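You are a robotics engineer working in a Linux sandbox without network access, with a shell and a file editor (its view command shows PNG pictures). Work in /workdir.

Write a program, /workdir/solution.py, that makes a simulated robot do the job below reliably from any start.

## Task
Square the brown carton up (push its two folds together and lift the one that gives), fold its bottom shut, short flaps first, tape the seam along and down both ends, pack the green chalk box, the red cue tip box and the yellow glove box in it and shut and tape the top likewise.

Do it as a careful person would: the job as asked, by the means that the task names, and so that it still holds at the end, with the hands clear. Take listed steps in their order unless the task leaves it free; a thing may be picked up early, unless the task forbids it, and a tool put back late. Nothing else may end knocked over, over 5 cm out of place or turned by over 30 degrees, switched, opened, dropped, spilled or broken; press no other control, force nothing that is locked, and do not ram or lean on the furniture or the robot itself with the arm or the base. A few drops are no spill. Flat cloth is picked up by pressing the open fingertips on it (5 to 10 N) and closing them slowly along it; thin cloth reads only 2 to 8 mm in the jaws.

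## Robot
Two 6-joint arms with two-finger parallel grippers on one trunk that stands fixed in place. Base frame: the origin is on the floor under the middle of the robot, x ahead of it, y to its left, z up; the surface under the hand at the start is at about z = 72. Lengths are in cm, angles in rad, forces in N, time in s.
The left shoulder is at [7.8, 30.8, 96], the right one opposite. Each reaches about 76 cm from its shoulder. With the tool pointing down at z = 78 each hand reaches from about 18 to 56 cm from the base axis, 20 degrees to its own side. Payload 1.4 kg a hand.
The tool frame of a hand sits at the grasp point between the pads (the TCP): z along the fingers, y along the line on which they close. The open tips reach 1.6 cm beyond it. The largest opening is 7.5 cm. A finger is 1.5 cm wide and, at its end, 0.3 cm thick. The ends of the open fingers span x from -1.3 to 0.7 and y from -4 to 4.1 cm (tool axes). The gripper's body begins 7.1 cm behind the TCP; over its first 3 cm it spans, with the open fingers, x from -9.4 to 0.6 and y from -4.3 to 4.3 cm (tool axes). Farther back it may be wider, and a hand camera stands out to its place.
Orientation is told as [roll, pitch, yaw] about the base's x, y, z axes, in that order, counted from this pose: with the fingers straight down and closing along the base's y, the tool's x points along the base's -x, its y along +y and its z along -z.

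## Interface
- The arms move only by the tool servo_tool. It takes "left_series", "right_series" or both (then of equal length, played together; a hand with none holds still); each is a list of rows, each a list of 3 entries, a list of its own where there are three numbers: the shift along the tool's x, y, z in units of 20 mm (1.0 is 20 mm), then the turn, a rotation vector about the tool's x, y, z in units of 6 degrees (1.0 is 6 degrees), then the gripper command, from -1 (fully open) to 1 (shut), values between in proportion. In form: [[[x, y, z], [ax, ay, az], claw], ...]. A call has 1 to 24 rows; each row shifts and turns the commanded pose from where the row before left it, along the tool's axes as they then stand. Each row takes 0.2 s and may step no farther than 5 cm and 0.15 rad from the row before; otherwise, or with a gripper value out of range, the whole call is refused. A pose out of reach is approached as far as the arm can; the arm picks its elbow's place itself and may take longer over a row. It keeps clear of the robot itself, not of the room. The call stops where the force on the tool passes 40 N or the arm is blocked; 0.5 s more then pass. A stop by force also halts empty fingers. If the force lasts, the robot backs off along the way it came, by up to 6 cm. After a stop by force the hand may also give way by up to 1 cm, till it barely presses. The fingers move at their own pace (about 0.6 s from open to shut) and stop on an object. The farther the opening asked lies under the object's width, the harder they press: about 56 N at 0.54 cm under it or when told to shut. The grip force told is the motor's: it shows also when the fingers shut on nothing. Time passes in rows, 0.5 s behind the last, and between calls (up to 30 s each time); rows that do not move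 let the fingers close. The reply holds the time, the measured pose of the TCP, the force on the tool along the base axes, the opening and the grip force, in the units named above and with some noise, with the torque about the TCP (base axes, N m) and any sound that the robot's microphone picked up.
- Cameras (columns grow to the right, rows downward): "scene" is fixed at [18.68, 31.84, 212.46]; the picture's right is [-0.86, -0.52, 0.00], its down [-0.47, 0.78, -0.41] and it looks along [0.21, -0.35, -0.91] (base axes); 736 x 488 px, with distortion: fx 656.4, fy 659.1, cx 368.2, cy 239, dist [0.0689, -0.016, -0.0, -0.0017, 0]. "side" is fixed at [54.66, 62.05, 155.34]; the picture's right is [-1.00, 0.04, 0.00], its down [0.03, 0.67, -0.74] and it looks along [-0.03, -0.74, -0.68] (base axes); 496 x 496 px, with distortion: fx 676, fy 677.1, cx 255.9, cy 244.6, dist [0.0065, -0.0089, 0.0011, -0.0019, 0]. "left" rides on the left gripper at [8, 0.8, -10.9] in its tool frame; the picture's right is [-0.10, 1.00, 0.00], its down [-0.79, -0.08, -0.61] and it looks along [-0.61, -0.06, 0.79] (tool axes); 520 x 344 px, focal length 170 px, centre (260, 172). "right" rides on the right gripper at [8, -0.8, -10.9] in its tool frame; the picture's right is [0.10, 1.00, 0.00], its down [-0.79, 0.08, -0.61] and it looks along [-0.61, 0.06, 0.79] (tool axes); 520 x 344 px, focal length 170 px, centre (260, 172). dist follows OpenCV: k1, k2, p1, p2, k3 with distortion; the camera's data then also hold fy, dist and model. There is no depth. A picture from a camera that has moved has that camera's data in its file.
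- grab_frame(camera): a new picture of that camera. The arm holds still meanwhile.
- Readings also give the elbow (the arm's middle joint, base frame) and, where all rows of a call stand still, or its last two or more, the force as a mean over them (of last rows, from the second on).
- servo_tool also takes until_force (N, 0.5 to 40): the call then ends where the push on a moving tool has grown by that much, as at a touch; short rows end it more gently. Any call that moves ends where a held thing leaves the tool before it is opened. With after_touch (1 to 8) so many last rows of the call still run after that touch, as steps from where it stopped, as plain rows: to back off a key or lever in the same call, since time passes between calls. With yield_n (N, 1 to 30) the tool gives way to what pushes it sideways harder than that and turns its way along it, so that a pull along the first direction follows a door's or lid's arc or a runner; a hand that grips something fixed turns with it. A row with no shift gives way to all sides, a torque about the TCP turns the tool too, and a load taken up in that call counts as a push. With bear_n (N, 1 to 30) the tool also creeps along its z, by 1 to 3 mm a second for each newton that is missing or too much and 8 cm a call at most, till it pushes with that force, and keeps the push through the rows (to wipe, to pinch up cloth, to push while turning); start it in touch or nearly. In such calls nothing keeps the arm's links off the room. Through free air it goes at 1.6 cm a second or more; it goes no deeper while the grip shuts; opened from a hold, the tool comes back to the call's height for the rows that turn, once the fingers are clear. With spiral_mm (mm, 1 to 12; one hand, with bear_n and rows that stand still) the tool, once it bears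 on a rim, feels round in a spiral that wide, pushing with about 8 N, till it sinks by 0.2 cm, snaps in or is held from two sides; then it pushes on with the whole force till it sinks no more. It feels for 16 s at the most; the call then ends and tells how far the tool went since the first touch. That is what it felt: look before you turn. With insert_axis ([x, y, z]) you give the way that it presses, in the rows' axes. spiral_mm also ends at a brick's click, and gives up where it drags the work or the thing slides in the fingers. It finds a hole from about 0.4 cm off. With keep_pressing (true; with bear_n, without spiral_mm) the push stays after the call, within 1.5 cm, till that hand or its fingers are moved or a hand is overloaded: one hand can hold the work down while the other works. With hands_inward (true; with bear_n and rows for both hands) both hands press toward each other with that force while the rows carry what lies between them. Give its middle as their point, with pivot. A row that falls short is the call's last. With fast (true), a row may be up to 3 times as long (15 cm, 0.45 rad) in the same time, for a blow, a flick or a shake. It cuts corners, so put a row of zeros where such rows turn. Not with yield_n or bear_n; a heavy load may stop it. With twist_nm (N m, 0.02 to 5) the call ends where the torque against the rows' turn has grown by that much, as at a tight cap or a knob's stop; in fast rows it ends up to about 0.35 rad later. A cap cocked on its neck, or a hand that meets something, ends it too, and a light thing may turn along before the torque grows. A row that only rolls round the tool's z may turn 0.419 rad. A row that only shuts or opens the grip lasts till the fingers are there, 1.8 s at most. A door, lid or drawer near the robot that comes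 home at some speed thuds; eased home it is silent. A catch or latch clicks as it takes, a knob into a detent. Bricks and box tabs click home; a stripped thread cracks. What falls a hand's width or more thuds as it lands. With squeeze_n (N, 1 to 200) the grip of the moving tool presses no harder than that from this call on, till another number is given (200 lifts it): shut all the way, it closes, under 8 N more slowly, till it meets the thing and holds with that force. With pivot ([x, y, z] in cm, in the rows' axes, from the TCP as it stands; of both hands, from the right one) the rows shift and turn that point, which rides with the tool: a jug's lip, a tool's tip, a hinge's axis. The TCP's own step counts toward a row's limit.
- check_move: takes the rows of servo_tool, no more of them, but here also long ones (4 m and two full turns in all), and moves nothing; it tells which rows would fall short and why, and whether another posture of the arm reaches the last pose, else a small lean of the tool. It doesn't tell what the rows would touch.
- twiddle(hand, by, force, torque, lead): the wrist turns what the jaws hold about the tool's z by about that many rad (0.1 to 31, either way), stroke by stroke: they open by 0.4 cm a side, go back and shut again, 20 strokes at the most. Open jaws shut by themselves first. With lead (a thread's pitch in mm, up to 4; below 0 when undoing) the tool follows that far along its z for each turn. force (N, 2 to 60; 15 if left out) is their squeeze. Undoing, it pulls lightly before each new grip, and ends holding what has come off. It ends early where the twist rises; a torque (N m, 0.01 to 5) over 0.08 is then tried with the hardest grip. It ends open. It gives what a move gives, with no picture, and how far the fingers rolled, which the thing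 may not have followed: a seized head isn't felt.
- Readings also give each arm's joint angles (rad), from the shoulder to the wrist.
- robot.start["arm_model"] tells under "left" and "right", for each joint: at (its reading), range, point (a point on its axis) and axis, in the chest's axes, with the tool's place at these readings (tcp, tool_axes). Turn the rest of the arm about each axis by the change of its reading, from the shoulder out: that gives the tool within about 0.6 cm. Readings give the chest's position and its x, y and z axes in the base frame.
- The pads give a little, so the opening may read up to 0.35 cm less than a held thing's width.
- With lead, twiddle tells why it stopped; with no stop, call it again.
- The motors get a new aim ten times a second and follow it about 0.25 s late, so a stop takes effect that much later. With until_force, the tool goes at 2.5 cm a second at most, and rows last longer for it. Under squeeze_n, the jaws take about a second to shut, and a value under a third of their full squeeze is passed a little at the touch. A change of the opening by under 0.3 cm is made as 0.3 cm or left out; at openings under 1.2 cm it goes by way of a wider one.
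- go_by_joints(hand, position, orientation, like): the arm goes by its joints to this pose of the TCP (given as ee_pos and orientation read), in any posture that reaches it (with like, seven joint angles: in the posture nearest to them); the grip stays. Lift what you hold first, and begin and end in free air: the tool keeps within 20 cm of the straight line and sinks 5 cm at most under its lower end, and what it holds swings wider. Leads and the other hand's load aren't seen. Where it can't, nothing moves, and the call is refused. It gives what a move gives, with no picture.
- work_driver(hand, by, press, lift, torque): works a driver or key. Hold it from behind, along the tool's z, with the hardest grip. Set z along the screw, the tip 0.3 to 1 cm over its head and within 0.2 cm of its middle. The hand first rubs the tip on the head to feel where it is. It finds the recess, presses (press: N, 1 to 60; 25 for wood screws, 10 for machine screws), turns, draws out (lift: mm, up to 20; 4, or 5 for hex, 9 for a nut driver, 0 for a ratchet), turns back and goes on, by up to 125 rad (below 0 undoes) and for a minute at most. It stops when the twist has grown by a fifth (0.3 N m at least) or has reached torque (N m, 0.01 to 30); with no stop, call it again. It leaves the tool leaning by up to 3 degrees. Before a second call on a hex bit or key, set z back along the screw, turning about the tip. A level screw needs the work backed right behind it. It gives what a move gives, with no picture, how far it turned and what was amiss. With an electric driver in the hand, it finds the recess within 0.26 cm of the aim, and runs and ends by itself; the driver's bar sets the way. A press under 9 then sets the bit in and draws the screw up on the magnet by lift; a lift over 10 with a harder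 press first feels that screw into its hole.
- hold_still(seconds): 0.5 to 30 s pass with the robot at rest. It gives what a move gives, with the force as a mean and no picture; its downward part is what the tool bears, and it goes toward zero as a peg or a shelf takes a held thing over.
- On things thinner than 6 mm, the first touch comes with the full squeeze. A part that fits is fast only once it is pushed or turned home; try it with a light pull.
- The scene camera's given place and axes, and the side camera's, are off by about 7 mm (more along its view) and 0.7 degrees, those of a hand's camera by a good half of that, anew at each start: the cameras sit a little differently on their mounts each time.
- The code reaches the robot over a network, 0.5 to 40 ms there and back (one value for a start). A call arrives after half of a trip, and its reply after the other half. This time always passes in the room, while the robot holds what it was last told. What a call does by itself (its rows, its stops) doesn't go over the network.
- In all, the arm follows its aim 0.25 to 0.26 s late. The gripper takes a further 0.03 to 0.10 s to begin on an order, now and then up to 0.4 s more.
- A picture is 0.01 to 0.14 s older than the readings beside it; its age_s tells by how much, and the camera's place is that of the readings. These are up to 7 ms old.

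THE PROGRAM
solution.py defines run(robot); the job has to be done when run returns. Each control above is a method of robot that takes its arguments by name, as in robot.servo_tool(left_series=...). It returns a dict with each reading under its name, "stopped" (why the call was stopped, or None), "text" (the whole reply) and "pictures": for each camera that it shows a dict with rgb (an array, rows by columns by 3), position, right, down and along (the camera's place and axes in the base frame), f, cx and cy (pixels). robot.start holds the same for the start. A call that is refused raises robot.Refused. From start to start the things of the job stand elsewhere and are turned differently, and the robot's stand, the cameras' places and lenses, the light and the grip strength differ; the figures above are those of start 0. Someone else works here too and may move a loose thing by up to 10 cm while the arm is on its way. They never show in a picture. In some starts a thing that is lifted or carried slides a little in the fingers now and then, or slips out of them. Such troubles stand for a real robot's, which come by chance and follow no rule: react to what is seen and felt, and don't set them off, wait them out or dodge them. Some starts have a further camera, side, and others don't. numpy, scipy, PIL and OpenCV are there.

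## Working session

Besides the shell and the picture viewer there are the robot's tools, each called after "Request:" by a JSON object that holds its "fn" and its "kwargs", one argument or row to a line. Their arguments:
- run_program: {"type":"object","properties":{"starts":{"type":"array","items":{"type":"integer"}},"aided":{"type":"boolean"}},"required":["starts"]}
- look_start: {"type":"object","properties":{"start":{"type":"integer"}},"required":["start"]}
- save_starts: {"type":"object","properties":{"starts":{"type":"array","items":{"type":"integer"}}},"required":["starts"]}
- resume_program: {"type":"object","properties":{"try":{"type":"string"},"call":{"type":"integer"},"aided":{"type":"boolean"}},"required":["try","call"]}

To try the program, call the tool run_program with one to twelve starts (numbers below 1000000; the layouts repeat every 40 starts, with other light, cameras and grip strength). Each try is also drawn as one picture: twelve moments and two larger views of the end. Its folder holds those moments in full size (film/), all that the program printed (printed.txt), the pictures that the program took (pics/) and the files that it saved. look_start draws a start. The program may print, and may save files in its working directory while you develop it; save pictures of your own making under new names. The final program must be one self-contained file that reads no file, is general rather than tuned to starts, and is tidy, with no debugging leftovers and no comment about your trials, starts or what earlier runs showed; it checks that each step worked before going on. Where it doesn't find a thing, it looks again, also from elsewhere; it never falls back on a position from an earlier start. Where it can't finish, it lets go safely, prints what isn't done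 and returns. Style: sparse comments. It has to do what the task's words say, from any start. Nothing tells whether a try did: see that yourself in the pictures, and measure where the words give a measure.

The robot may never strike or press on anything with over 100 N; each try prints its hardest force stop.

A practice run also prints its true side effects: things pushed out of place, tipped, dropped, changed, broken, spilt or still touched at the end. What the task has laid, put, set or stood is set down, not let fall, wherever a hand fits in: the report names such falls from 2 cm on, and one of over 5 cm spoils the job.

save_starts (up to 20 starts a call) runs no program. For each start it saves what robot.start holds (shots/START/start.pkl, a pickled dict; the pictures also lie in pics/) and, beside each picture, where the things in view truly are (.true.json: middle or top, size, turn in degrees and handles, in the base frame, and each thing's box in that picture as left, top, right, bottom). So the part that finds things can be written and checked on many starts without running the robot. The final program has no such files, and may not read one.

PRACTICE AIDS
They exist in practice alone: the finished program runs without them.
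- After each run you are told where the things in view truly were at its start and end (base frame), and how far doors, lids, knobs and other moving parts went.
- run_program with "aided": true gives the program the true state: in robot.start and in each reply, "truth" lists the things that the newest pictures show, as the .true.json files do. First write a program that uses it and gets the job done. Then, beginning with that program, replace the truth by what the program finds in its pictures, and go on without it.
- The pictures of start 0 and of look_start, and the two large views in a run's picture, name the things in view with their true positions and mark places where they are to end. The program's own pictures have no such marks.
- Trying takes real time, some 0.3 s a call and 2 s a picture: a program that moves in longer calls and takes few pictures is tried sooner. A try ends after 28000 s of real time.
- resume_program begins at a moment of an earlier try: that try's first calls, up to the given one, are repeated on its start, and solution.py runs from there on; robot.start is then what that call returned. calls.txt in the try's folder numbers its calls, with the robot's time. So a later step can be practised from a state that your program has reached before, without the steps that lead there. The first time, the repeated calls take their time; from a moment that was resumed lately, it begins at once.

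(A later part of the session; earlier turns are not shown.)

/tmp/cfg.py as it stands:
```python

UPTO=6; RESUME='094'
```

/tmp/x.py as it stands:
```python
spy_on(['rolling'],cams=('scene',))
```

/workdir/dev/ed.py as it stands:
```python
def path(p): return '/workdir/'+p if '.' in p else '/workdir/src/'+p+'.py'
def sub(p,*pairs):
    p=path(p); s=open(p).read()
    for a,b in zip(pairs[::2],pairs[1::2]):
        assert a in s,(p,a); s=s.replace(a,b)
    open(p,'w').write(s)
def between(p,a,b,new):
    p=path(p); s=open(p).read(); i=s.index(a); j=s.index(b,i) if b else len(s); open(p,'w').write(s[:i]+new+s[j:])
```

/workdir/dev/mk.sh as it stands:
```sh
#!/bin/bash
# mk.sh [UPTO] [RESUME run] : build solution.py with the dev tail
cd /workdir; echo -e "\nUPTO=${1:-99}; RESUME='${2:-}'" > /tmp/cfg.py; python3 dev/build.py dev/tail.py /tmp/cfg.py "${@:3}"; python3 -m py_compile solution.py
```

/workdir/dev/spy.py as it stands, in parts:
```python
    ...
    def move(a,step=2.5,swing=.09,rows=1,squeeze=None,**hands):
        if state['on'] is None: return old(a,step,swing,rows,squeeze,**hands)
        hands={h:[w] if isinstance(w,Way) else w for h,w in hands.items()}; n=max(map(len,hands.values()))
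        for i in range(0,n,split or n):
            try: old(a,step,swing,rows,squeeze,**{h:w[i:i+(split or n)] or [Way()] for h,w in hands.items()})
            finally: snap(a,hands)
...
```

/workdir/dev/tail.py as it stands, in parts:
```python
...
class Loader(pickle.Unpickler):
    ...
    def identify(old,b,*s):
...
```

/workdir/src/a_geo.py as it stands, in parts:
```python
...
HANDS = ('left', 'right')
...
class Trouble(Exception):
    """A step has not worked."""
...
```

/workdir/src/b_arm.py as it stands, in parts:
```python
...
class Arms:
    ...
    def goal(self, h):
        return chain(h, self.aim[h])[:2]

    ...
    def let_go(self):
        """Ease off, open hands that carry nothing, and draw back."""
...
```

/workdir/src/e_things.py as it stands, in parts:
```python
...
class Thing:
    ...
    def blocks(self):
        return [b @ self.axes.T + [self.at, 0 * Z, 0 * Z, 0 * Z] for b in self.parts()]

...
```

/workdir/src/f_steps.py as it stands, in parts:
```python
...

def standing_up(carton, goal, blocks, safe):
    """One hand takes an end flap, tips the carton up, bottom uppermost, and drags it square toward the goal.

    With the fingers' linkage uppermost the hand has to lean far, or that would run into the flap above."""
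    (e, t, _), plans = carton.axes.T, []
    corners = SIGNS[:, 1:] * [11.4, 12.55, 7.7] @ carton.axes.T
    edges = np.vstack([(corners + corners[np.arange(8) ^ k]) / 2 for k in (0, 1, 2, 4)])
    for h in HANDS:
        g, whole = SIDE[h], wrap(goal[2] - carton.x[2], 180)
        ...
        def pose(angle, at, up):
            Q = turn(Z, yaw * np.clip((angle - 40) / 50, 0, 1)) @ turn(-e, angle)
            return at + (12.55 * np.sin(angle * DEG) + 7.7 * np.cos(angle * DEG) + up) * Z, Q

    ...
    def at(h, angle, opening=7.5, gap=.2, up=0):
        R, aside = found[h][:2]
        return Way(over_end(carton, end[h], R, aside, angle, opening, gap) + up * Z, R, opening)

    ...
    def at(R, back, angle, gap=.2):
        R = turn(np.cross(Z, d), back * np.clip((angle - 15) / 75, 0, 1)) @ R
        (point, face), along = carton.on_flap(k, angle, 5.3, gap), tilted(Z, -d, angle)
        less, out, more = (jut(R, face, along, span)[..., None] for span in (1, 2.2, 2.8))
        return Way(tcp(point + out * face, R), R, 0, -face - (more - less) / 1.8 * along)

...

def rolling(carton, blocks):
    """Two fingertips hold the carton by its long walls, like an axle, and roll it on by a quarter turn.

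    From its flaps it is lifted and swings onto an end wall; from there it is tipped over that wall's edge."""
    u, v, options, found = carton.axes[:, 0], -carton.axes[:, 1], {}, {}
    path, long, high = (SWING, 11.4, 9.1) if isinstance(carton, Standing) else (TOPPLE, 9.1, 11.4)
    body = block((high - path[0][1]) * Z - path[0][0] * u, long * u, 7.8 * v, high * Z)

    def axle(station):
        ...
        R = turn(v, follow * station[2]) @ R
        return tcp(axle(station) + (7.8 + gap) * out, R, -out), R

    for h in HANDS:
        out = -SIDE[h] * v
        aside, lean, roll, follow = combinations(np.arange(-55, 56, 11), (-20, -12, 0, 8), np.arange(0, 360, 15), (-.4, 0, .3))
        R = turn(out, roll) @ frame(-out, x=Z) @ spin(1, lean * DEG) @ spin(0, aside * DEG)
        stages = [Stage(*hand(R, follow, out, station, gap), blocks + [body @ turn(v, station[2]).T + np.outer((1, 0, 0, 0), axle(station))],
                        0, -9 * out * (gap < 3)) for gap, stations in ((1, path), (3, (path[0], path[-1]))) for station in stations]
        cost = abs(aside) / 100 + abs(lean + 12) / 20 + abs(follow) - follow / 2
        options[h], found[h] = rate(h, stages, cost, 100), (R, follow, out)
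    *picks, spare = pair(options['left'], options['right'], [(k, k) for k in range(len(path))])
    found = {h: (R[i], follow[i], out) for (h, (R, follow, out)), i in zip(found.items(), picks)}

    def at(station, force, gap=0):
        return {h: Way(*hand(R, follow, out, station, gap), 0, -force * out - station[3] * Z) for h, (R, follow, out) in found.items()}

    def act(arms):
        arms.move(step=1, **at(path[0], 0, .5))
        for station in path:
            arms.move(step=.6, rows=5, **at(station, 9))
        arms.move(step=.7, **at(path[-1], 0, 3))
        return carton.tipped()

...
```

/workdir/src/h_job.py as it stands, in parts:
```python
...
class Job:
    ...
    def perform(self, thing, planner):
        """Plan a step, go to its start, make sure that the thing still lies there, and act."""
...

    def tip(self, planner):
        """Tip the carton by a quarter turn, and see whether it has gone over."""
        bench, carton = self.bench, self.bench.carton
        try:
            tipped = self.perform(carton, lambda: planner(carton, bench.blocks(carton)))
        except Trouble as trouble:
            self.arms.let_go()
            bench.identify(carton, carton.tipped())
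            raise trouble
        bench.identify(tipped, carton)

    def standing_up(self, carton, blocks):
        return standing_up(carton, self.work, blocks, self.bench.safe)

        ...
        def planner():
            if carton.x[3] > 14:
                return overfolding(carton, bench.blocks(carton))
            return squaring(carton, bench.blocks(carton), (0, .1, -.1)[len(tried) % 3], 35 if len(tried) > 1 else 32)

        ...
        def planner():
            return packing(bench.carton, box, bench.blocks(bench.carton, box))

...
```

View /workdir/v/a.jpg

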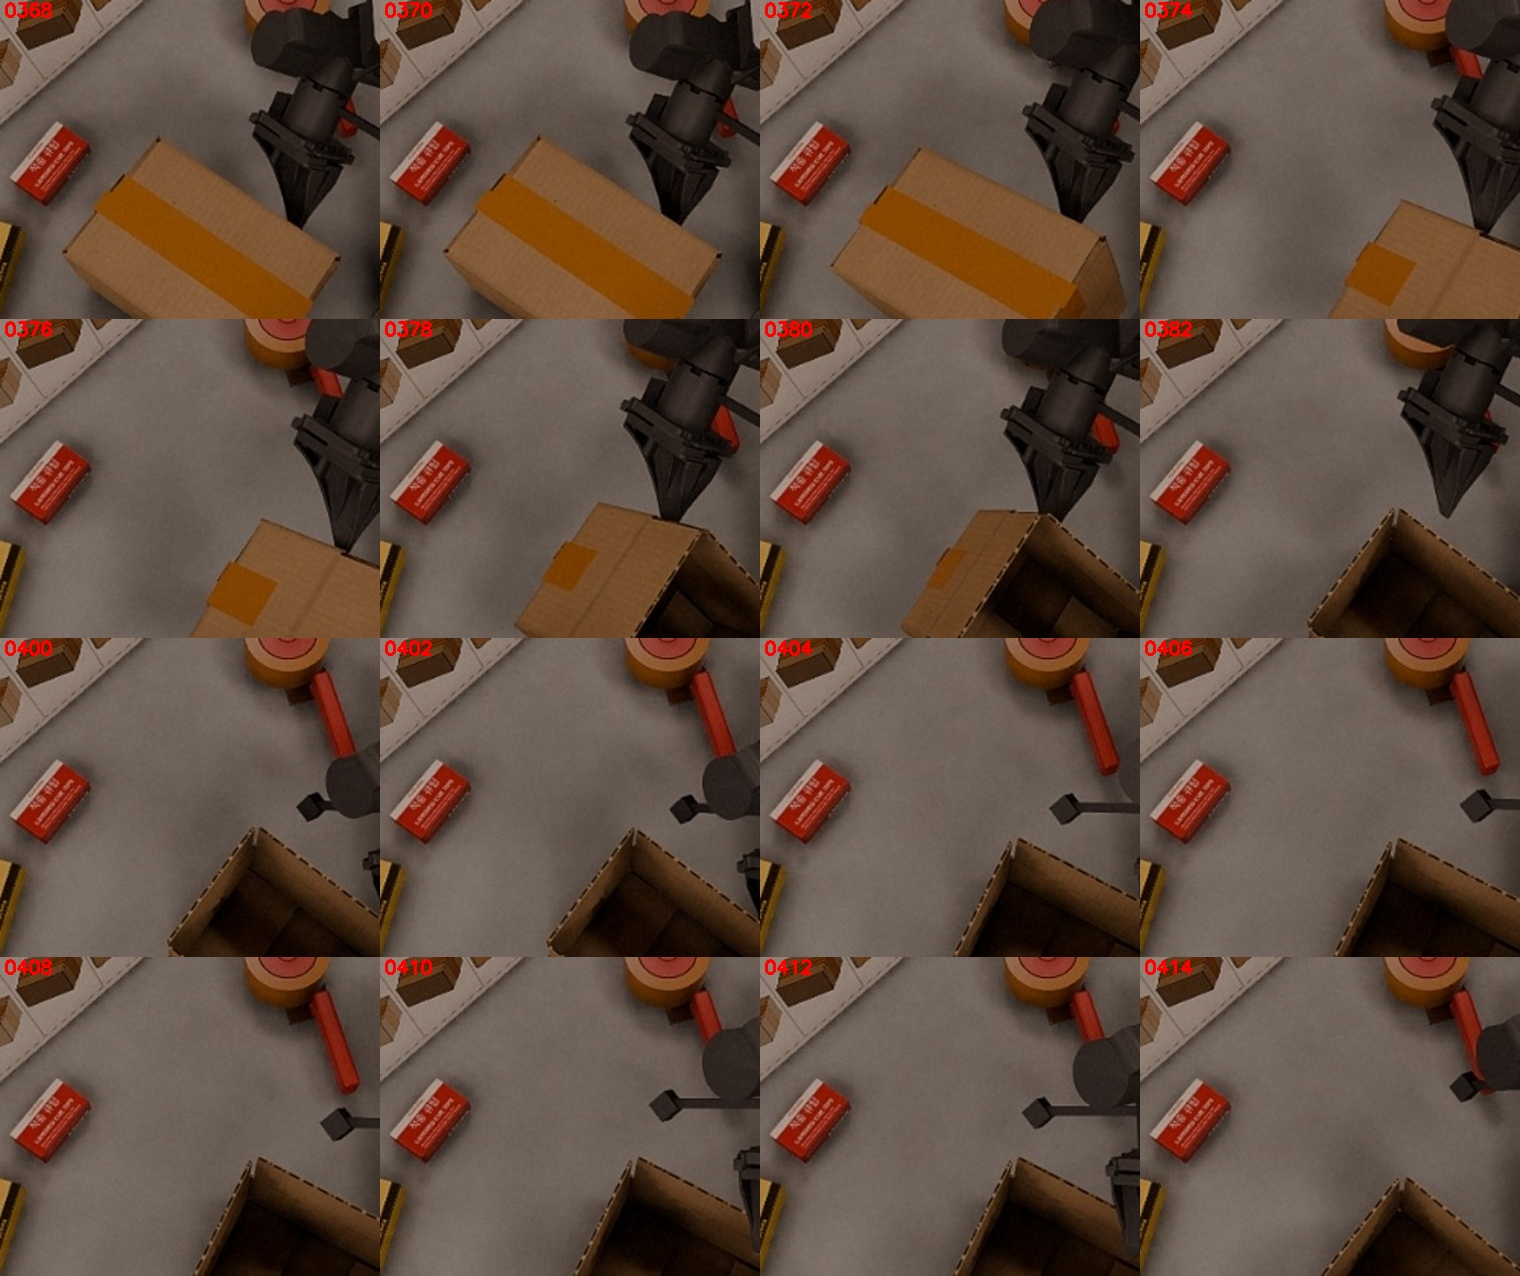

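```bash
cd /workdir; cat src/g_bench.py; cat src/e_things.py
```

```text
# ---------------------------------------------------------------- keeping track of the table

# Joint angles from which the hand cameras see the table from many sides; the last ones are the arms' rest.
TOUR = {'left': vec([.21, -.35, 2.18, .69, .85, -1.83], [.31, .71, .62, 1.42, .96, -1.59], [.74, -.03, 1.65, 1.06, 1.61, -1.8],
                    [1.1, -.55, 2.46, .4, 2.14, -1.68], [.4, -.05, 1.74, .76, 1.26, .23], [.51, .72, .58, 1.35, 1.24, -.08],
                    [.12, .48, 1.13, 1.41, .8, 1.74], [.33, -.47, 2.37, .36, 1.07, 1.66], [1.04, -.6, 2.5, .19, 1.72, 1.39],
                    [.15, .28, 1.3, 1.18, 1.33, -.3], [.05, 0, 1.65, 1.15, 1, -.2]),
        'right': vec([.19, -.09, 1.63, 1.09, 1.33, -.15], [1.05, -.56, 2.17, .99, 2.1, -.2], [.95, -.4, 1.98, 1.4, 2.12, 1.71],
                     [.1, .23, 1.27, 1.41, 1.56, 1.88], [-.56, -.05, 1.85, 1.32, .7, 1.82], [-.6, -.2, 1.7, 1.5, 1.6, 1.5],
                     [-.5, .05, 1.45, 1.5, 1.6, -1.5], [.13, .43, 1.09, 1.36, 1.5, -1.88], [.71, -.46, 2.12, .91, 1.95, -1.86],
                     [-.57, -.5, 2.1, 1.19, .88, -1.77], [-.35, -.1, 1.72, 1.35, .95, -.7])}
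UNSEEN = block(vec(70, 0, 85), 55 * X, 150 * Y, 13 * Z)
EYE, GAZE = vec(8, 0, -10.9), unit(vec(-.22, 0, 1))


class Bench:
    """What lies where."""

    def __init__(self, arms):
        self.arms, self.eyes, self.white = arms, Eyes(arms), {}
        self.carton, self.gun, self.boxes = Lying([0, 0, -135, 2]), Gun([0, 0, -45]), [Box(paint) for paint in BOXES]
        self.fixed, self.loose, self.sights = [TOP, UNSEEN], [], []
        self.scene = vec(*arms.robot.start['pictures']['scene']['position'])

    def blocks(self, *without):
        without += tuple(load.thing for load in self.arms.load.values())
        return self.fixed + [grown(b, .6) for thing in self.loose if thing not in without and not thing.floor for b in thing.blocks()]

    def inside(self, points):
        """How far points lie from the table's front edge and from its left one."""
        return (points - self.corner) @ self.inward.T

    def safe(self, points):
        return self.inside(points).min((-1, -2)) + 2

    def go(self, h, goal):
        """Take a hand somewhere; tells whether the other one had to give way."""
        try:
            return self.arms.travel(h, goal, self.blocks())
        except NoWay:
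            self.arms.travel(OTHER[h], TOUR[OTHER[h]][-1], self.blocks())
            self.arms.travel(h, goal, self.blocks())
            return True

    def set_down(self, h, way=None):
        """Set down what a hand holds, by default where it was taken."""
        arms, load = self.arms, self.arms.load[h]
        way = way or load.origin
        self.go(h, Way(way.p + 7 * Z, way.R))
        arms.move(step=1.5, **{h: Way(way.p + 1.5 * Z)})
        arms.move(step=.4, **{h: Way(way.p - .3 * Z)})
        arms.load[h], load.thing.x = EMPTY, load.thing.carried(load.origin, *way[:2])
        arms.move(rows=2, **{h: Way()})
        arms.grip(h, way.opening)
        arms.move(**{h: Way(way.p + 7 * Z)})

    def tour(self):
        arms, views = self.arms, []
        for h in HANDS:
            p = arms.goal(h)[0]
            arms.move(**{h: Way(vec(*p[:2], max(p[2], 103.5)) + 3 * unit((BASE[h] - p) * [1, 1, 0]))})
        for h in HANDS:
            arms.travel(h, TOUR[h][-1], [UNSEEN])
        for h in HANDS:
            for angles in TOUR[h]:
                arms.travel(h, angles, [UNSEEN])
                views.append(self.eyes.shoot(h))
        return views + [self.eyes.shoot('scene')]

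    def survey(self):
        views = self.tour()
        points = self.eyes.calibrate(views)
        for camera in (*HANDS, 'scene'):
            plain = np.vstack([cv2.remap(view.rgb, np.float32(view.project(GRID[25:55, 50:90])), None, 1).reshape(-1, 3)
                               for view in views if view.camera == camera]).astype(float)
            self.white[camera] = np.median(plain[(plain.min(1) > 70) & (plain.max(1) < 1.3 * plain.min(1))], 0)
        sights = [Sight(view, self.white[view.camera]) for view in views]
        self.corner, away = table_corner(sights)
        self.furnish(away, leaflet(points))
        back, along = np.moveaxis(self.inside(GRID), -1, 0)
        table = (back > 0) & (back < 42) & (along > 0)
        for thing, where in ((self.carton, table & (along < 60)), (self.gun, table & (along > 45) & (GRID[..., 1] < -20) & (GRID[..., 0] > 7)),
                             *((box, table & (along < 35)) for box in self.boxes)):
            self.find(thing, sights, where)
            self.loose.append(thing)
        self.fence()

    def furnish(self, away, tent):
        """Beyond the table's left edge there is a rail, and at its back the leaflet."""
        along = np.cross(away, Z)
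        self.inward = np.array([away, along])
        self.fixed = [TOP, block(self.corner + 30 * away - 30.5 * along, 90 * away, 30 * along, 9 * Z)] + (
            tent or [block(self.corner + 50 * away + 40 * along, 12 * away, 30 * along, 27 * Z)])

    def fence(self):
        """What lies beyond the gun is not part of the job."""
        away, along = self.inward
        self.fixed.append(block(self.corner + 40 * away + (self.inside(self.gun.at)[1] + 42) * along, 40 * away, 30 * along, 7 * Z))

    def search(self, thing, sights, where):
        blocks = self.blocks(thing)[1:]
        at = peak(np.where(where, heat(sights, thing.paint, thing.height, blocks), np.float32(-1)), thing.across)
        sights = sorted(sights, key=lambda sight: -sight.shows(at + thing.height * Z, thing.across / 2))[:6]
        tries = [fit(sights, thing.shape, [*(at - thing.ahead * heading(yaw))[:2], yaw, *thing.x[3:]],
                     2.5 * vec(*thing.spread), blocks, 10) for yaw in thing.x[2] + vec(*thing.turns)]
        return fit(sights, thing.shape, max(tries, key=lambda found: found.score).x, thing.spread, blocks)

    def find(self, thing, sights, where):
        found = self.search(thing, sights, where)
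        thing.x = found.x
        if found.fill < thing.least:
            self.look(thing)

    def glance(self, thing, doubt=1, around=False):
        """Find a thing anew from where the hands are; gives how far off it was, or None if it is not seen well."""
        sights = self.sights = [Sight(self.eyes.shoot(camera), self.white[camera]) for camera in (*HANDS, 'scene')]
        found = fit(sights, thing.shape, thing.x, doubt * vec(*thing.spread), self.blocks(thing)[1:])
        if around and (found.fill < thing.least + .15 or thing.gap(found.x) > 3):
            other = self.search(thing, sights, norm(GRID - thing.at - thing.ahead * thing.axes[:, 0], axis=-1) < 16)
            found = other if other.score > found.score + 3 else found
        if found.fill < thing.least or found.seen < .5 or thing.gap(found.x) > 3 and not around:
            return None
        off, thing.x = thing.gap(found.x), found.x
        return off

    def tape_seen(self):
        """What the last pictures say for tape (up to 1) or against it: at four spots of the seam, and down the two ends."""
        u, v, top = self.carton.side(0)[0], self.carton.side(2)[0], self.carton.at + self.carton.top * Z
        spots = [(top + along * u, Z) for along in (-8.5, -3, 3, 8.5)] + [(top + 11.4 * out - 1.8 * Z, out) for out in (u, -u)]
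        votes = [[cv2.remap(sight.map('tape'), np.float32([sight.view.project(spot + np.outer((-1, 0, 1), v))]), None, 1).mean()
                  for sight in self.sights if unit(sight.view.C - spot) @ out > .2] for spot, out in spots]
        return vec(*(max(filter(None, row), default=0) for row in votes))

    def watch(self, h, thing, avoid=NOTHING, variant=0):
        """Take a hand to where its camera sees a thing and the scene camera still does."""
        arms, point = self.arms, thing.at + thing.height * Z + thing.ahead * thing.axes[:, 0]
        R = cone(-Z, (0, 15, 30, 45, 60), 8)
        i, far = combinations(range(len(R)), vec(20, 27, 36) + thing.across)
        R, gaze = R[i], R[i] @ GAZE
        P = point - far[:, None] * gaze - R @ EYE
        wanted = unit(heading(SIDE[h] * (70 + 40 * variant)) - 1.3 * Z)
        rays = (thing.outline() + thing.height / 2 * Z - P[:, None]) @ R - EYE
        missed = (abs(np.arctan2(-rays[..., 0], rays[..., 2]) / DEG - 11) > 17).mean(1)
        cost = (3 * (1 - gaze @ wanted) + .2 * norm(joints(h, P, R)[0] - arms.aim[h], axis=1) + 4 * missed
                + (far - thing.across > 30) / 2 + np.maximum(SIDE[h] * P[:, 1], 0) / 12)
        load = arms.load[h]
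        options = rate(h, [Stage(P, R, self.blocks() + [PLATE], 7.5, 0 * Z, load.balls)], cost, 200)
        hulls, line = options.hulls[0], unit(self.scene - point)
        aside = (norm(np.cross(hulls[..., :3] - point, line), axis=-1) - hulls[..., 3]).min(1)
        spare = np.minimum(options.room, apart(hulls, np.vstack([arms.hull(OTHER[h]), avoid])) - 3.5)
        best = (1.5 * worth(spare) - options.cost + .15 * np.minimum(aside, thing.across)).argmax()
        i = options.index[best]
        goal = Way(P[i], R[i], None if load.weight else 7.5) if spare[best] > 0 else TOUR[h][-1]
        self.go(h, goal)

    def look(self, thing, doubt=1.5):
        """Look at a thing with all cameras, and again from elsewhere if it is not seen well."""
        for variant in (0, -1, 1):
            for h in HANDS:
                try:
                    self.watch(h, thing, variant=variant)
                except Trouble:
                    self.arms.let_go()
            if self.glance(thing, doubt, True) is not None:
                return
        raise Trouble(f'the {thing.name} is not to be seen')

    def identify(self, *states):
        """Find out in which of these states the carton is; the first one is expected."""
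        def adopt(carton):
            self.loose[self.loose.index(self.carton)] = self.carton = carton

        adopt(states[0])
        for h in HANDS:
            with suppress(Trouble):
                self.watch(h, self.carton)
        seen = self.glance(self.carton, 2, True) is not None
        fits = [fit(self.sights, state.shape, state.x, 3 * vec(*state.spread), self.blocks(self.carton)[1:]) for state in states]
        best = np.argmax([found.score for found in fits])
        if best or not seen:
            adopt(states[best].but(fits[best].x))
            self.look(self.carton, 2)


# ---------------------------------------------------------------- the things on the table

class Thing:
    """Something whose numbers x begin with its place and turn on the table."""
    turns, ahead, floor = (0, -22, 22), 0, 0

    def __init__(self, x):
        self.x = vec(*x)

    @property
    def at(self):
        return vec(self.x[0], self.x[1], TABLE)

    @property
    def axes(self):
        return spin(2, self.x[2] * DEG)

    def but(self, values, first=0):
        """A copy with some of the numbers changed."""
        other = copy.copy(self)
        other.x = np.r_[self.x[:first], values, self.x[first + np.size(values):]]
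        return other

    def blocks(self):
        return [b @ self.axes.T + [self.at, 0 * Z, 0 * Z, 0 * Z] for b in self.parts()]

    def outline(self, x=None):
        """Points that cover its foot, for any number of poses."""
        x = self.x if x is None else x
        return place(x[..., :1] * X + x[..., 1:2] * Y + (TABLE + 1) * Z, spin(2, x[..., 2] * DEG), self.rim())

    def rim(self):
        corners = np.vstack([SIGNS @ b for b in self.parts()])
        low, high = corners.min(0), corners.max(0)
        xs, ys = (np.linspace(a, b, int((b - a) / 2.5) + 2) for a, b in zip(low[:2], high[:2]))
        return np.vstack([np.transpose(combinations(*grid, [0])) for grid in (
            (xs, ys[[0, -1]]), (xs[[0, -1]], ys[1:-1]), (xs[2:-1:2], ys[2:-1:2]))])

    def meeting(self, poses, blocks, margin=1):
        """How much more than now its foot reaches into the blocks, at the worst pose of each way."""
        worst = np.max([intrusion(self.outline(x), blocks, margin) for x in poses], 0)
        return np.maximum(worst - intrusion(self.outline(), blocks, margin), 0)

    def toward(self, goals, count):
        return [self.x[:3] + u * (goals[..., :3] - self.x[:3]) for u in np.arange(1, count + 1) / count]

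    def carried(self, start, p, R):
        """Its pose on the table under a hand that took it at the start."""
        Q = R @ start.R.T
        return vec(*(p + Q @ (self.at - start.p))[:2], bearing(Q @ self.axes[:, 0]))

    def gap(self, x):
        """How far (cm) its ends lie from where they would be at x."""
        return norm(self.outline() - self.outline(x), axis=-1).max(-1)


class Box(Thing):
    spread, turns, across, least, pressure = (1, 1, 12), (0, 45, 90, 135), 5, .25, 7

    def __init__(self, paint):
        super().__init__([0, 0, 0])
        self.name, self.paint, self.size = paint + ' box', paint, BOXES[paint]
        self.height = self.size[2]

    def parts(self):
        return [block((self.floor + self.height / 2) * Z, *np.diag(self.size / 2))]

    def shape(self, x):
        return {self.paint: posed(x, faces((self.floor + self.height / 2) * Z, self.size))}


def drum(middle, radius, height):
    """The top and the side of an upright cylinder as four-cornered pieces."""
    rim = middle + radius * heading(np.arange(0, 361, 40))
    return np.concatenate([disc(middle, radius), np.stack([rim[:-1], rim[1:], rim[1:] - height * Z, rim[:-1] - height * Z], 1)])


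ROLLER = vec(10.4, -5.9, 3)
STRIP = vec([[4.1, 3.5, .6], [4.1, 3.5, 5.3], [11.3, -5.1, 5.3], [11.3, -5.1, .6]])
GUN_PAINTS = {'roll': np.concatenate([drum(5.4 * Z, 5.45, 4.9), STRIP]), 'dark': drum(ROLLER + 2.6 * Z, 1.3, 5.2),
              'red': np.concatenate([disc(5.45 * Z, 3.75), faces(vec(-13, -2.6, 2.9), vec(12, 1.9, 2.8))])}


class Gun(Thing):
    """It lies on its side; its axes start under the roll's middle, with x toward the nose."""
    name, paint, spread, height, across, least = 'tape gun', 'roll', (1, 1, 5), 4, 10, .25
    turns = 0, -12, 12, -24, 24

    @staticmethod
    def middle(x):
        return x[..., :2] + (spin(2, x[..., 2] * DEG) @ vec(-3.7, -.9, 0))[..., :2]

    def near(self, x, far, turned):
        return norm(self.middle(self.x) - self.middle(x)) < far and abs(self.x[2] - x[2]) < turned

    def parts(self):
        return [block(2.8 * Z, 5.4 * heading(a), 3.1 * heading(a + 90), 2.8 * Z) for a in (0, 60, 120)] + [
            block(vec(7.4, -4.9, 2.9), 4.2 * X, 2.2 * Y, 2.9 * Z),
            block(vec(7, -1.4, 2.9), 5.6 * heading(-50), heading(40), 2.9 * Z), block(vec(-12.2, -2.6, 2.2), 6.9 * X, Y, 2.2 * Z)]

    def rim(self):
        return np.vstack([5.4 * heading(np.arange(0, 360, 30)), np.linspace([-6, -2.6, 0], [-19.1, -2.6, 0], 5),
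                          vec([0, 0, 0], [4.3, -6.5, 0], [7.8, -7, 0], [11.6, -7, 0], [11.6, -4.5, 0], [8.9, -2.3, 0], [6.5, .6, 0])])

    def shape(self, x):
        return {paint: posed(x, pieces) for paint, pieces in GUN_PAINTS.items()}


class Carton(Thing):
    """Made of sheets, each given by its middle and two half edges."""
    name, paint, least, upright = 'carton', 'brown', .55, False

    def parts(self):
        return [block(m, a, b, .2 * unit(np.cross(a, b))) for m, a, b in zip(*(s[0] for s in self.sheets(self.x[None])))]

    def shape(self, x):
        m, a, b = self.sheets(x)
        return {'brown': posed(x, np.stack([m - a - b, m + a - b, m + a + b, m - a + b], -2))}


class Lying(Carton):
    """On its front wall, whose middle is its place; x[3] is how far its end walls have risen."""
    spread, height, across, ahead = (1, 1, 3, 2), .8, 22, 7.5

    def tipped(self):
        return Standing([*self.x[:3], 0, 0, 0, 0, 0])

    def sheets(self, x):
        rise = tilted(X, Z, x[:, 3])
        end = (11 + .3 * rise[:, 2:]) * X
        ring = np.stack([.8 * Z - end, -end, end, end + 15 * rise + .8 * Z, 15 * rise + .8 * Z - end, .8 * Z - end], 1)
        return (ring[:, 1:] + ring[:, :-1]) / 2, np.diff(ring, axis=1) / 2, np.broadcast_to(12.55 * Y, (len(x), 5, 3))


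class Standing(Carton):
    """x[3] is its skew, and x[4:] are the angles of its upper flaps: the short ones, then the long ones.

    Only a long flap that is half shut shows well in its outline; the others are known from what the hands have done."""
    height, across = 8, 16

    @property
    def spread(self):
        return np.r_[1, 1, 4, 3, .01, .01, np.where((self.x[6:] > 8) & (self.x[6:] < 89), 10, .01)]

    def __init__(self, x, upright=False):
        super().__init__(x)
        self.upright, self.top = upright, 10.7 if upright else 18.1

    def sheets(self, x):
        long, short = np.broadcast_to(11.3 * X, (len(x), 3)), 7.7 * heading(x[:, 3] - 90)
        out, along = np.stack([long, -long, short, -short], 1), np.stack([short, -short, -long, long], 1)
        flap, wall = 3.75 * tilted(Z, unit(np.cross(along, Z)), x[:, 4:]), 0 * out + self.top / 2 * Z
        hinge = out * [.98, .97, 1] + (self.top - vec(.7, .7, .3, .3))[:, None] * Z
        found = [(out + wall, along, wall), (hinge + flap, .96 * along, flap)]
        if self.upright:
            found.append((0 * out[:, :1] + .6 * Z, long[:, None], short[:, None]))
        return [np.concatenate(column, 1) for column in zip(*found)]

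    def rim(self):
        return Thing.rim(self.but([0, 90, 90, 90, 90], 3))

    def tipped(self):
        return Toppled([*(self.at + 7.5 * self.axes[:, 0])[:2], self.x[2]])

    def side(self, k):
        """The outward direction of wall k, and the middle of its flap's crease."""
        d = heading(self.x[2] + (0, 180, -90, 90)[k])
        return d, self.at + (11.1 * d + (self.top - .8) * Z if k < 2 else 7.4 * d + (self.top - .4) * Z)

    def on_flap(self, k, angle, radius, gap):
        """A point over the outer face of flap k, and that face's direction."""
        d, crease = self.side(k)
        face = tilted(d, Z, angle)
        return crease + radius * tilted(Z, -d, angle) + gap * face, face


class Toppled(Carton):
    """On an end wall, open toward its x."""
    spread, height, across = (1, 1, 4), 11, 16

    def tipped(self):
        return Standing([*(self.at - 6.4 * self.axes[:, 0])[:2], self.x[2], 0, 0, 0, 0, 0], True)

    def sheets(self, x):
        m, a, b = (s[..., ::-1] for s in self.tipped().sheets(np.zeros((len(x), 8))))
        return m + [-9.1, 0, 11.4], a, b
```

```bash
cd /workdir; cat > /tmp/e.py <<'E'
from ed import *
between('f_steps','SWING = ','def rolling','''SWING = (5, 12.3, 0, 0), (6, 17.5, 20, 0), (7, 21.8, 60, 0), (6.5, 21.5, 90, 0), (5.5, 16.6, 90, 0)
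TOPPLE = ((-4.6, 16, 0, 0), (-4.6, 16, 0, 2), (-12, 16.1, 26, 2), (-17, 14.4, 44, 1), (-20, 12, 59, 0), (-13.5, 9, 72, 0),
          (-13, 4.3, 90, 0))


''')
sub('f_steps','''            arms.move(step=.6, rows=5, **at(station, 9))
''','''            arms.move(step=.7, rows=3, **at(station, 10))
            if sum((arms.goal(h)[0] - arms.pose(h)[0]) @ found[h][2] for h in HANDS) > 2.2:
                raise Trouble('the carton has slipped from the fingertips')
''','0, -9 * out * (gap < 3))','0, -10 * out * (gap < 3))')
sub('e_things','self.at + 7.5 * self.axes','self.at + 8.7 * self.axes','self.at - 6.4 * self.axes','self.at - 8.4 * self.axes')
between('h_job','    def tip(self','    def standing_up','''    def tip(self, planner):
        """Tip the carton by a quarter turn, and see how far it has gone over."""
        bench, carton = self.bench, self.bench.carton
        further = [carton.tipped().tipped()] if isinstance(carton, Standing) else []
        try:
            tipped = self.perform(carton, lambda: planner(carton, bench.blocks(carton)))
        except Trouble:
            self.arms.let_go()
            bench.identify(carton, carton.tipped(), *further)
            raise
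        bench.identify(tipped, carton, *further)

''')
E
dev/py /tmp/e.py; sed -n '/^SWING/,/^def rolling/p' src/f_steps.py; sed -n '/def tip(self/,/def standing_up/p' src/h_job.py;  dev/mk.sh 6 094 dev/spy.py /tmp/x.py
```

```text
SWING = (5, 12.3, 0, 0), (6, 17.5, 20, 0), (7, 21.8, 60, 0), (6.5, 21.5, 90, 0), (5.5, 16.6, 90, 0)
TOPPLE = ((-4.6, 16, 0, 0), (-4.6, 16, 0, 2), (-12, 16.1, 26, 2), (-17, 14.4, 44, 1), (-20, 12, 59, 0), (-13.5, 9, 72, 0),
          (-13, 4.3, 90, 0))


def rolling(carton, blocks):
    def tip(self, planner):
        """Tip the carton by a quarter turn, and see how far it has gone over."""
        bench, carton = self.bench, self.bench.carton
        further = [carton.tipped().tipped()] if isinstance(carton, Standing) else []
        try:
            tipped = self.perform(carton, lambda: planner(carton, bench.blocks(carton)))
        except Trouble:
            self.arms.let_go()
            bench.identify(carton, carton.tipped(), *further)
            raise
        bench.identify(tipped, carton, *further)

    def standing_up(self, carton, blocks):
```

Request:
{"fn": "resume_program", "kwargs": {
  "try": "094_start47",
  "call": 360,
  "aided": true
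}}

```text
start 47: the program ran to its end; ended at 785 s after 55 calls; force stops 0; side effects: none; picture: runs/102_start47/film.png
truly, at the start (base frame, cm): brown carton middle [39.1, -14.1, 72.2], turned -128.0 degrees; green chalk box middle [48.7, 9.6, 73.4], turned -119.0 degrees; brown carton inside top [35.6, -11.4, 79.8], turned -128.0 degrees; red cue tip box middle [57.5, -3.0, 73.5], turned -124.0 degrees; yellow glove box middle [69.7, -10.5, 73.7], turned 77.0 degrees; brown carton back wall middle [29.8, -25.9, 73.1], turned to 178.0 degrees (shut 90.0, open 0.0); brown carton back top flap middle [36.8, -31.4, 73.1], turned to 0.0 degrees (shut 90.0, open 0.0); brown carton back bottom flap middle [22.9, -20.4, 73.1], turned to 0.0 degrees (shut 90.0, open 0.0); brown carton left bottom flap middle [34.6, -6.1, 72.8], turned to 0.0 degrees (shut 90.0, open 0.0); brown carton front bottom flap middle [32.1, -8.6, 72.2], turned to 0.0 degrees (shut 90.0, open 0.0); brown carton left wall middle [41.3, -11.4, 72.8], turned to 2.0 degrees (shut 90.0, open 0.0); brown carton front top flap middle [46.1, -19.6, 72.2], turned to 0.0 degrees (shut 90.0, open 0.0); brown carton left top flap middle [48.0, -16.6, 72.8], turned to 0.0 degrees (shut 90.0, open 0.0); red tape gun middle [22.8, -48.4, 74.9], turned -53.0 degrees
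truly, at the end (base frame, cm): brown carton middle [46.3, -2.9, 77.2], turned -23.0 degrees; green chalk box middle [49.1, 11.2, 73.4], turned -115.0 degrees; brown carton inside top [43.3, -9.9, 72.8], turned -23.0 degrees; red cue tip box middle [63.0, -24.1, 73.5], turned -125.0 degrees; yellow glove box middle [69.7, -10.5, 73.7], turned 77.0 degrees; brown carton back top flap middle [40.9, -17.2, 86.1], turned to 0.9 degrees (shut 90.0, open 0.0); brown carton front top flap middle [46.3, -2.9, 86.1], turned to 1.1 degrees (shut 90.0, open 0.0); brown carton left top flap middle [33.4, -5.7, 85.7], turned to 1.2 degrees (shut 90.0, open 0.0); red tape gun middle [32.2, -42.2, 74.9], turned -74.0 degrees; brown carton back wall middle [40.9, -17.2, 77.2], turned to 92.6 degrees (shut 90.0, open 0.0); brown carton left wall middle [33.3, -5.7, 77.2], turned to 87.4 degrees (shut 90.0, open 0.0); brown carton right top flap middle [53.9, -14.5, 85.7], turned to -0.0 degrees (shut 90.0, open 0.0); brown carton back bottom flap middle [42.4, -13.7, 72.2], turned to 90.3 degrees (shut 90.0, open 0.0); brown carton left bottom flap middle [36.9, -7.0, 72.6], turned to 91.1 degrees (shut 90.0, open 0.0); brown carton front bottom flap middle [44.8, -6.4, 72.2], turned to 90.3 degrees (shut 90.0, open 0.0); brown carton right wall middle [53.9, -14.5, 77.2], turned to 87.4 degrees (shut 90.0, open 0.0)
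truly, parts that move: brown carton back wall turns from 90 (shut) to 0 (open) degrees: 178 at the start, 92.6 to 178 on the way, 92.6 at the end; brown carton back top flap turns from 90 (shut) to 0 (open) degrees: 0 at the start, 0 to 0.9 on the way, 0.9 at the end; brown carton back bottom flap turns from 90 (shut) to 0 (open) degrees: 0 at the start, 0 to 90.3 on the way, 90.3 at the end; brown carton left bottom flap turns from 90 (shut) to 0 (open) degrees: 0 at the start, 0 to 93.3 on the way, 91.1 at the end; brown carton front bottom flap turns from 90 (shut) to 0 (open) degrees: 0 at the start, 0 to 90.4 on the way, 90.3 at the end; brown carton left wall turns from 90 (shut) to 0 (open) degrees: 2 at the start, 2 to 87.4 on the way, 87.4 at the end; brown carton front top flap turns from 90 (shut) to 0 (open) degrees: 0 at the start, 0 to 1.9 on the way, 1.1 at the end; brown carton left top flap turns from 90 (shut) to 0 (open) degrees: 0 at the start, 0 to 1.2 on the way, 1.2 at the end
END t785
```

```bash
cd /workdir; cut -c1-190 runs/102_start47/trace.txt | head -50
```

```text
 360   712 STEP 5 turning it over
 360   712  plan rolling left right room2.9 cpu1.4
 366   726   see carton off0.5 [43.9 -9.0 146.5 -2.9 92.0 92.0 90.0 90.0] err [-0.4 0.3 0.5 -0.1 0.4 -1.3 -0.4 -0.3] z12.6 tilt90 f0.92/2.5 cpu0.5
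 366   726  ACT rolling
 368   728   spy [-0.5 -0.0 -0.5] [-2 91 93 90 90] z12.6 tilt90  l[4.4 -8.4 12.4] lag[0.2 0.3 0.1] F[-8 -4 -2] w0.0 r[5.2 8.7 11.8] lag[0.2 0.3 0.1] F[0 4 4] w0.0
 370   730   spy [-0.4 0.3 -0.5] [-1 91 93 90 90] z12.6 tilt90  l[4.4 -7.5 12.3] lag[0.2 0.6 -0.1] F[ -4 -11  -3] w0.0 r[5.0 8.1 11.7] lag[0.0 0.2 -0.0] F[ 2 13  4] w0.0
 372   732   spy [0.5 -0.2 2.5] [-1 91 93 90 90] z15.8 tilt86  l[5.7 -7.8 16.6] lag[0.5 0.5 -1.0] F[ -4 -10  -5] w0.0 r[5.2 7.8 17.4] lag[-0.8 -0.1 0.5] F[-4  9 -3] w0.0
 374   734   spy [6.3 0.3 66.5] [-67 -99  91 -99  90] z15.4 tilt87  l[6.3 -7.9 21.1] lag[0.1 0.3 -0.7] F[-1 -8 -5] w0.0 r[6.8 7.7 21.8] lag[-0.1 -0.1 0.6] F[-1  9 -4] w0.0
 376   735   spy [8.2 0.0 0.5] [  0 -99  90  90  90] z14.9 tilt90  l[6.1 -7.9 21.1] lag[0.4 0.3 -0.5] F[ 8 -5  0] w0.0 r[6.4 7.8 21.2] lag[-0.0 -0.1 0.3] F[ 6  7 -1] w0.0
 378   737   spy [5.0 -0.1 -89.5] [ 89 -99  90  90 -99] z11.5 tilt92  l[5.1 -7.8 16.2] lag[0.4 0.4 -0.5] F[ 4 -7  1] w0.0 r[5.5 8.0 16.0] lag[0.1 0.1 0.0] F[2 8 3] w0.0
 380   739   spy [4.8 0.2 -88.5] [ 89 -99  90  90 -99] z11.3 tilt93  l[4.7 -11.0 16.9] lag[0.1 0.2 0.2] F[7 5 1] w0.0 r[5.5 10.9 16.0] lag[-0.0 0.0 -0.0] F[-3 -4 -4] w0.0
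 380   739  done rolling
 385   746   see carton off0.7 [36.1 -4.1 147.0] err [-3.7 2.4 -0.8] z11.3 tilt93 f0.88/2.9 cpu0.4
 385   746   hyp Toppled [36.1 -4.1 147.0] f0.88/2.9 s1291
 385   746   hyp Standing [35.8 -2.8 138.3 10.7 92.0 92.0 90.0 90.0] f0.67/3.0 s1010
 385   746   hyp Standing [35.8 -3.2 139.1 10.4 -0.0 0.0 0.0 -0.0] f0.70/3.0 s1090
 385   746  plan rolling left right room3.0 cpu0.2
 390   756   see carton off0.7 [36.1 -4.3 149.3] err [-3.7 2.2 1.5] z11.3 tilt93 f0.95/1.4 cpu0.5
 390   756  plan rolling left right room3.0 cpu0.2
 392   760  ACT rolling
 394   761   spy [-4.3 0.0 -1.5] [] z11.3 tilt93  l[-5.0 -8.5 16.5] lag[-0.0 0.2 0.1] F[-5 -2 -2] w0.0 r[-4.8 8.7 15.6] lag[0.1 0.1 0.1] F[3 4 1] w0.0
 396   763   spy [-4.5 0.2 0.7] [] z11.3 tilt93  l[-4.9 -7.6 16.7] lag[0.1 0.6 0.3] F[ -4 -10   0] w0.0 r[-5.0 8.2 15.8] lag[-0.0 0.1 0.2] F[ 4 14  2] w0.0
 398   764   spy [-4.5 0.2 0.7] [] z11.3 tilt93  l[-4.8 -7.5 16.6] lag[0.2 0.7 0.2] F[ -4 -10  -1] w0.0 r[-5.0 8.2 15.4] lag[-0.0 0.1 -0.0] F[ 5 13  3] w0.0
 400   767   spy [-10.1 0.2 -1.5] [] z12.2 tilt92  l[-12.6 -7.3 16.9] lag[-0.1 0.8 0.4] F[ 7 -7  3] w0.0 r[-11.9 8.3 14.9] lag[0.4 0.1 -0.7] F[8 7 3] w0.0
 402   769   spy [-14.1 0.1 0.3] [] z11.6 tilt92  l[-17.7 -7.4 15.2] lag[-0.2 0.7 0.4] F[11 -8  1] w0.0 r[-17.1 8.1 13.3] lag[0.3 -0.1 -0.5] F[8 7 2] w0.0
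 404   771   spy [-16.3 0.0 0.7] [] z10.0 tilt92  l[-20.6 -7.4 12.6] lag[-0.1 0.8 0.4] F[13 -7  2] w0.0 r[-19.8 8.1 10.9] lag[0.6 -0.1 -0.6] F[9 7 1] w0.0
 406   774   spy [-9.2 1.2 12.4] [] z7.2 tilt86  l[-12.5 -7.1 7.5] lag[1.4 1.0 -1.7] F[-9 -9 -4] w0.0 r[-15.0 8.1 8.7] lag[-1.1 0.0 0.2] F[-8  9 -4] w0.0
 408   776   spy [-9.6 0.8 10.5] [] z5.2 tilt90  l[-13.1 -7.3 5.1] lag[0.4 0.8 0.6] F[11 -6  5] w0.0 r[-14.3 8.1 4.1] lag[-0.9 0.0 0.3] F[-2 11  3] w0.0
 410   778   spy [-9.4 1.1 10.1] [] z5.2 tilt90  l[-13.4 -10.8 4.7] lag[0.1 0.3 0.2] F[10  3  3] w0.0 r[-13.3 11.0 3.9] lag[0.1 -0.1 0.1] F[-4 -2 -5] w0.0
 410   778  done rolling
 415   785   see carton off2.8 [43.5 -9.7 156.2 2.6 0.0 -0.0 0.0 -0.0] err [-0.1 0.4 -0.8 0.3 -1.2 -0.0 -1.1 -0.9] z5.2 tilt90 f0.84/3.0 cpu0.4
 415   785   hyp Standing [43.5 -9.7 156.2 2.6 0.0 -0.0 0.0 -0.0] f0.84/3.0 s1272
 415   785   hyp Toppled [42.8 -9.1 152.2] f0.61/2.9 s803
 415   785 END
```

```bash
cd /workdir; cat > /tmp/e.py <<'E'
from ed import *
sub('f_steps','(-20, 12, 59, 0), (-13.5, 9, 72, 0)','(-21.3, 10.8, 65, 0), (-13.5, 8.4, 75, 0)')
E
dev/py /tmp/e.py; dev/mk.sh; cat dev/all.sh; (dev/all.sh 99 4 5 14 23 30 16 8 > /tmp/dry_a.txt 2>&1 &) ; sleep 100; cat /tmp/dry_a.txt | cut -c1-250
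```

```text
#!/bin/bash
# all.sh UPTO starts... : dry runs on both cpus
cd /workdir; export UPTO=$1; shift; printf '%s\n' "$@" | xargs -P2 -n1 dev/py dev/dry.py 2>&1 | sort -n
```

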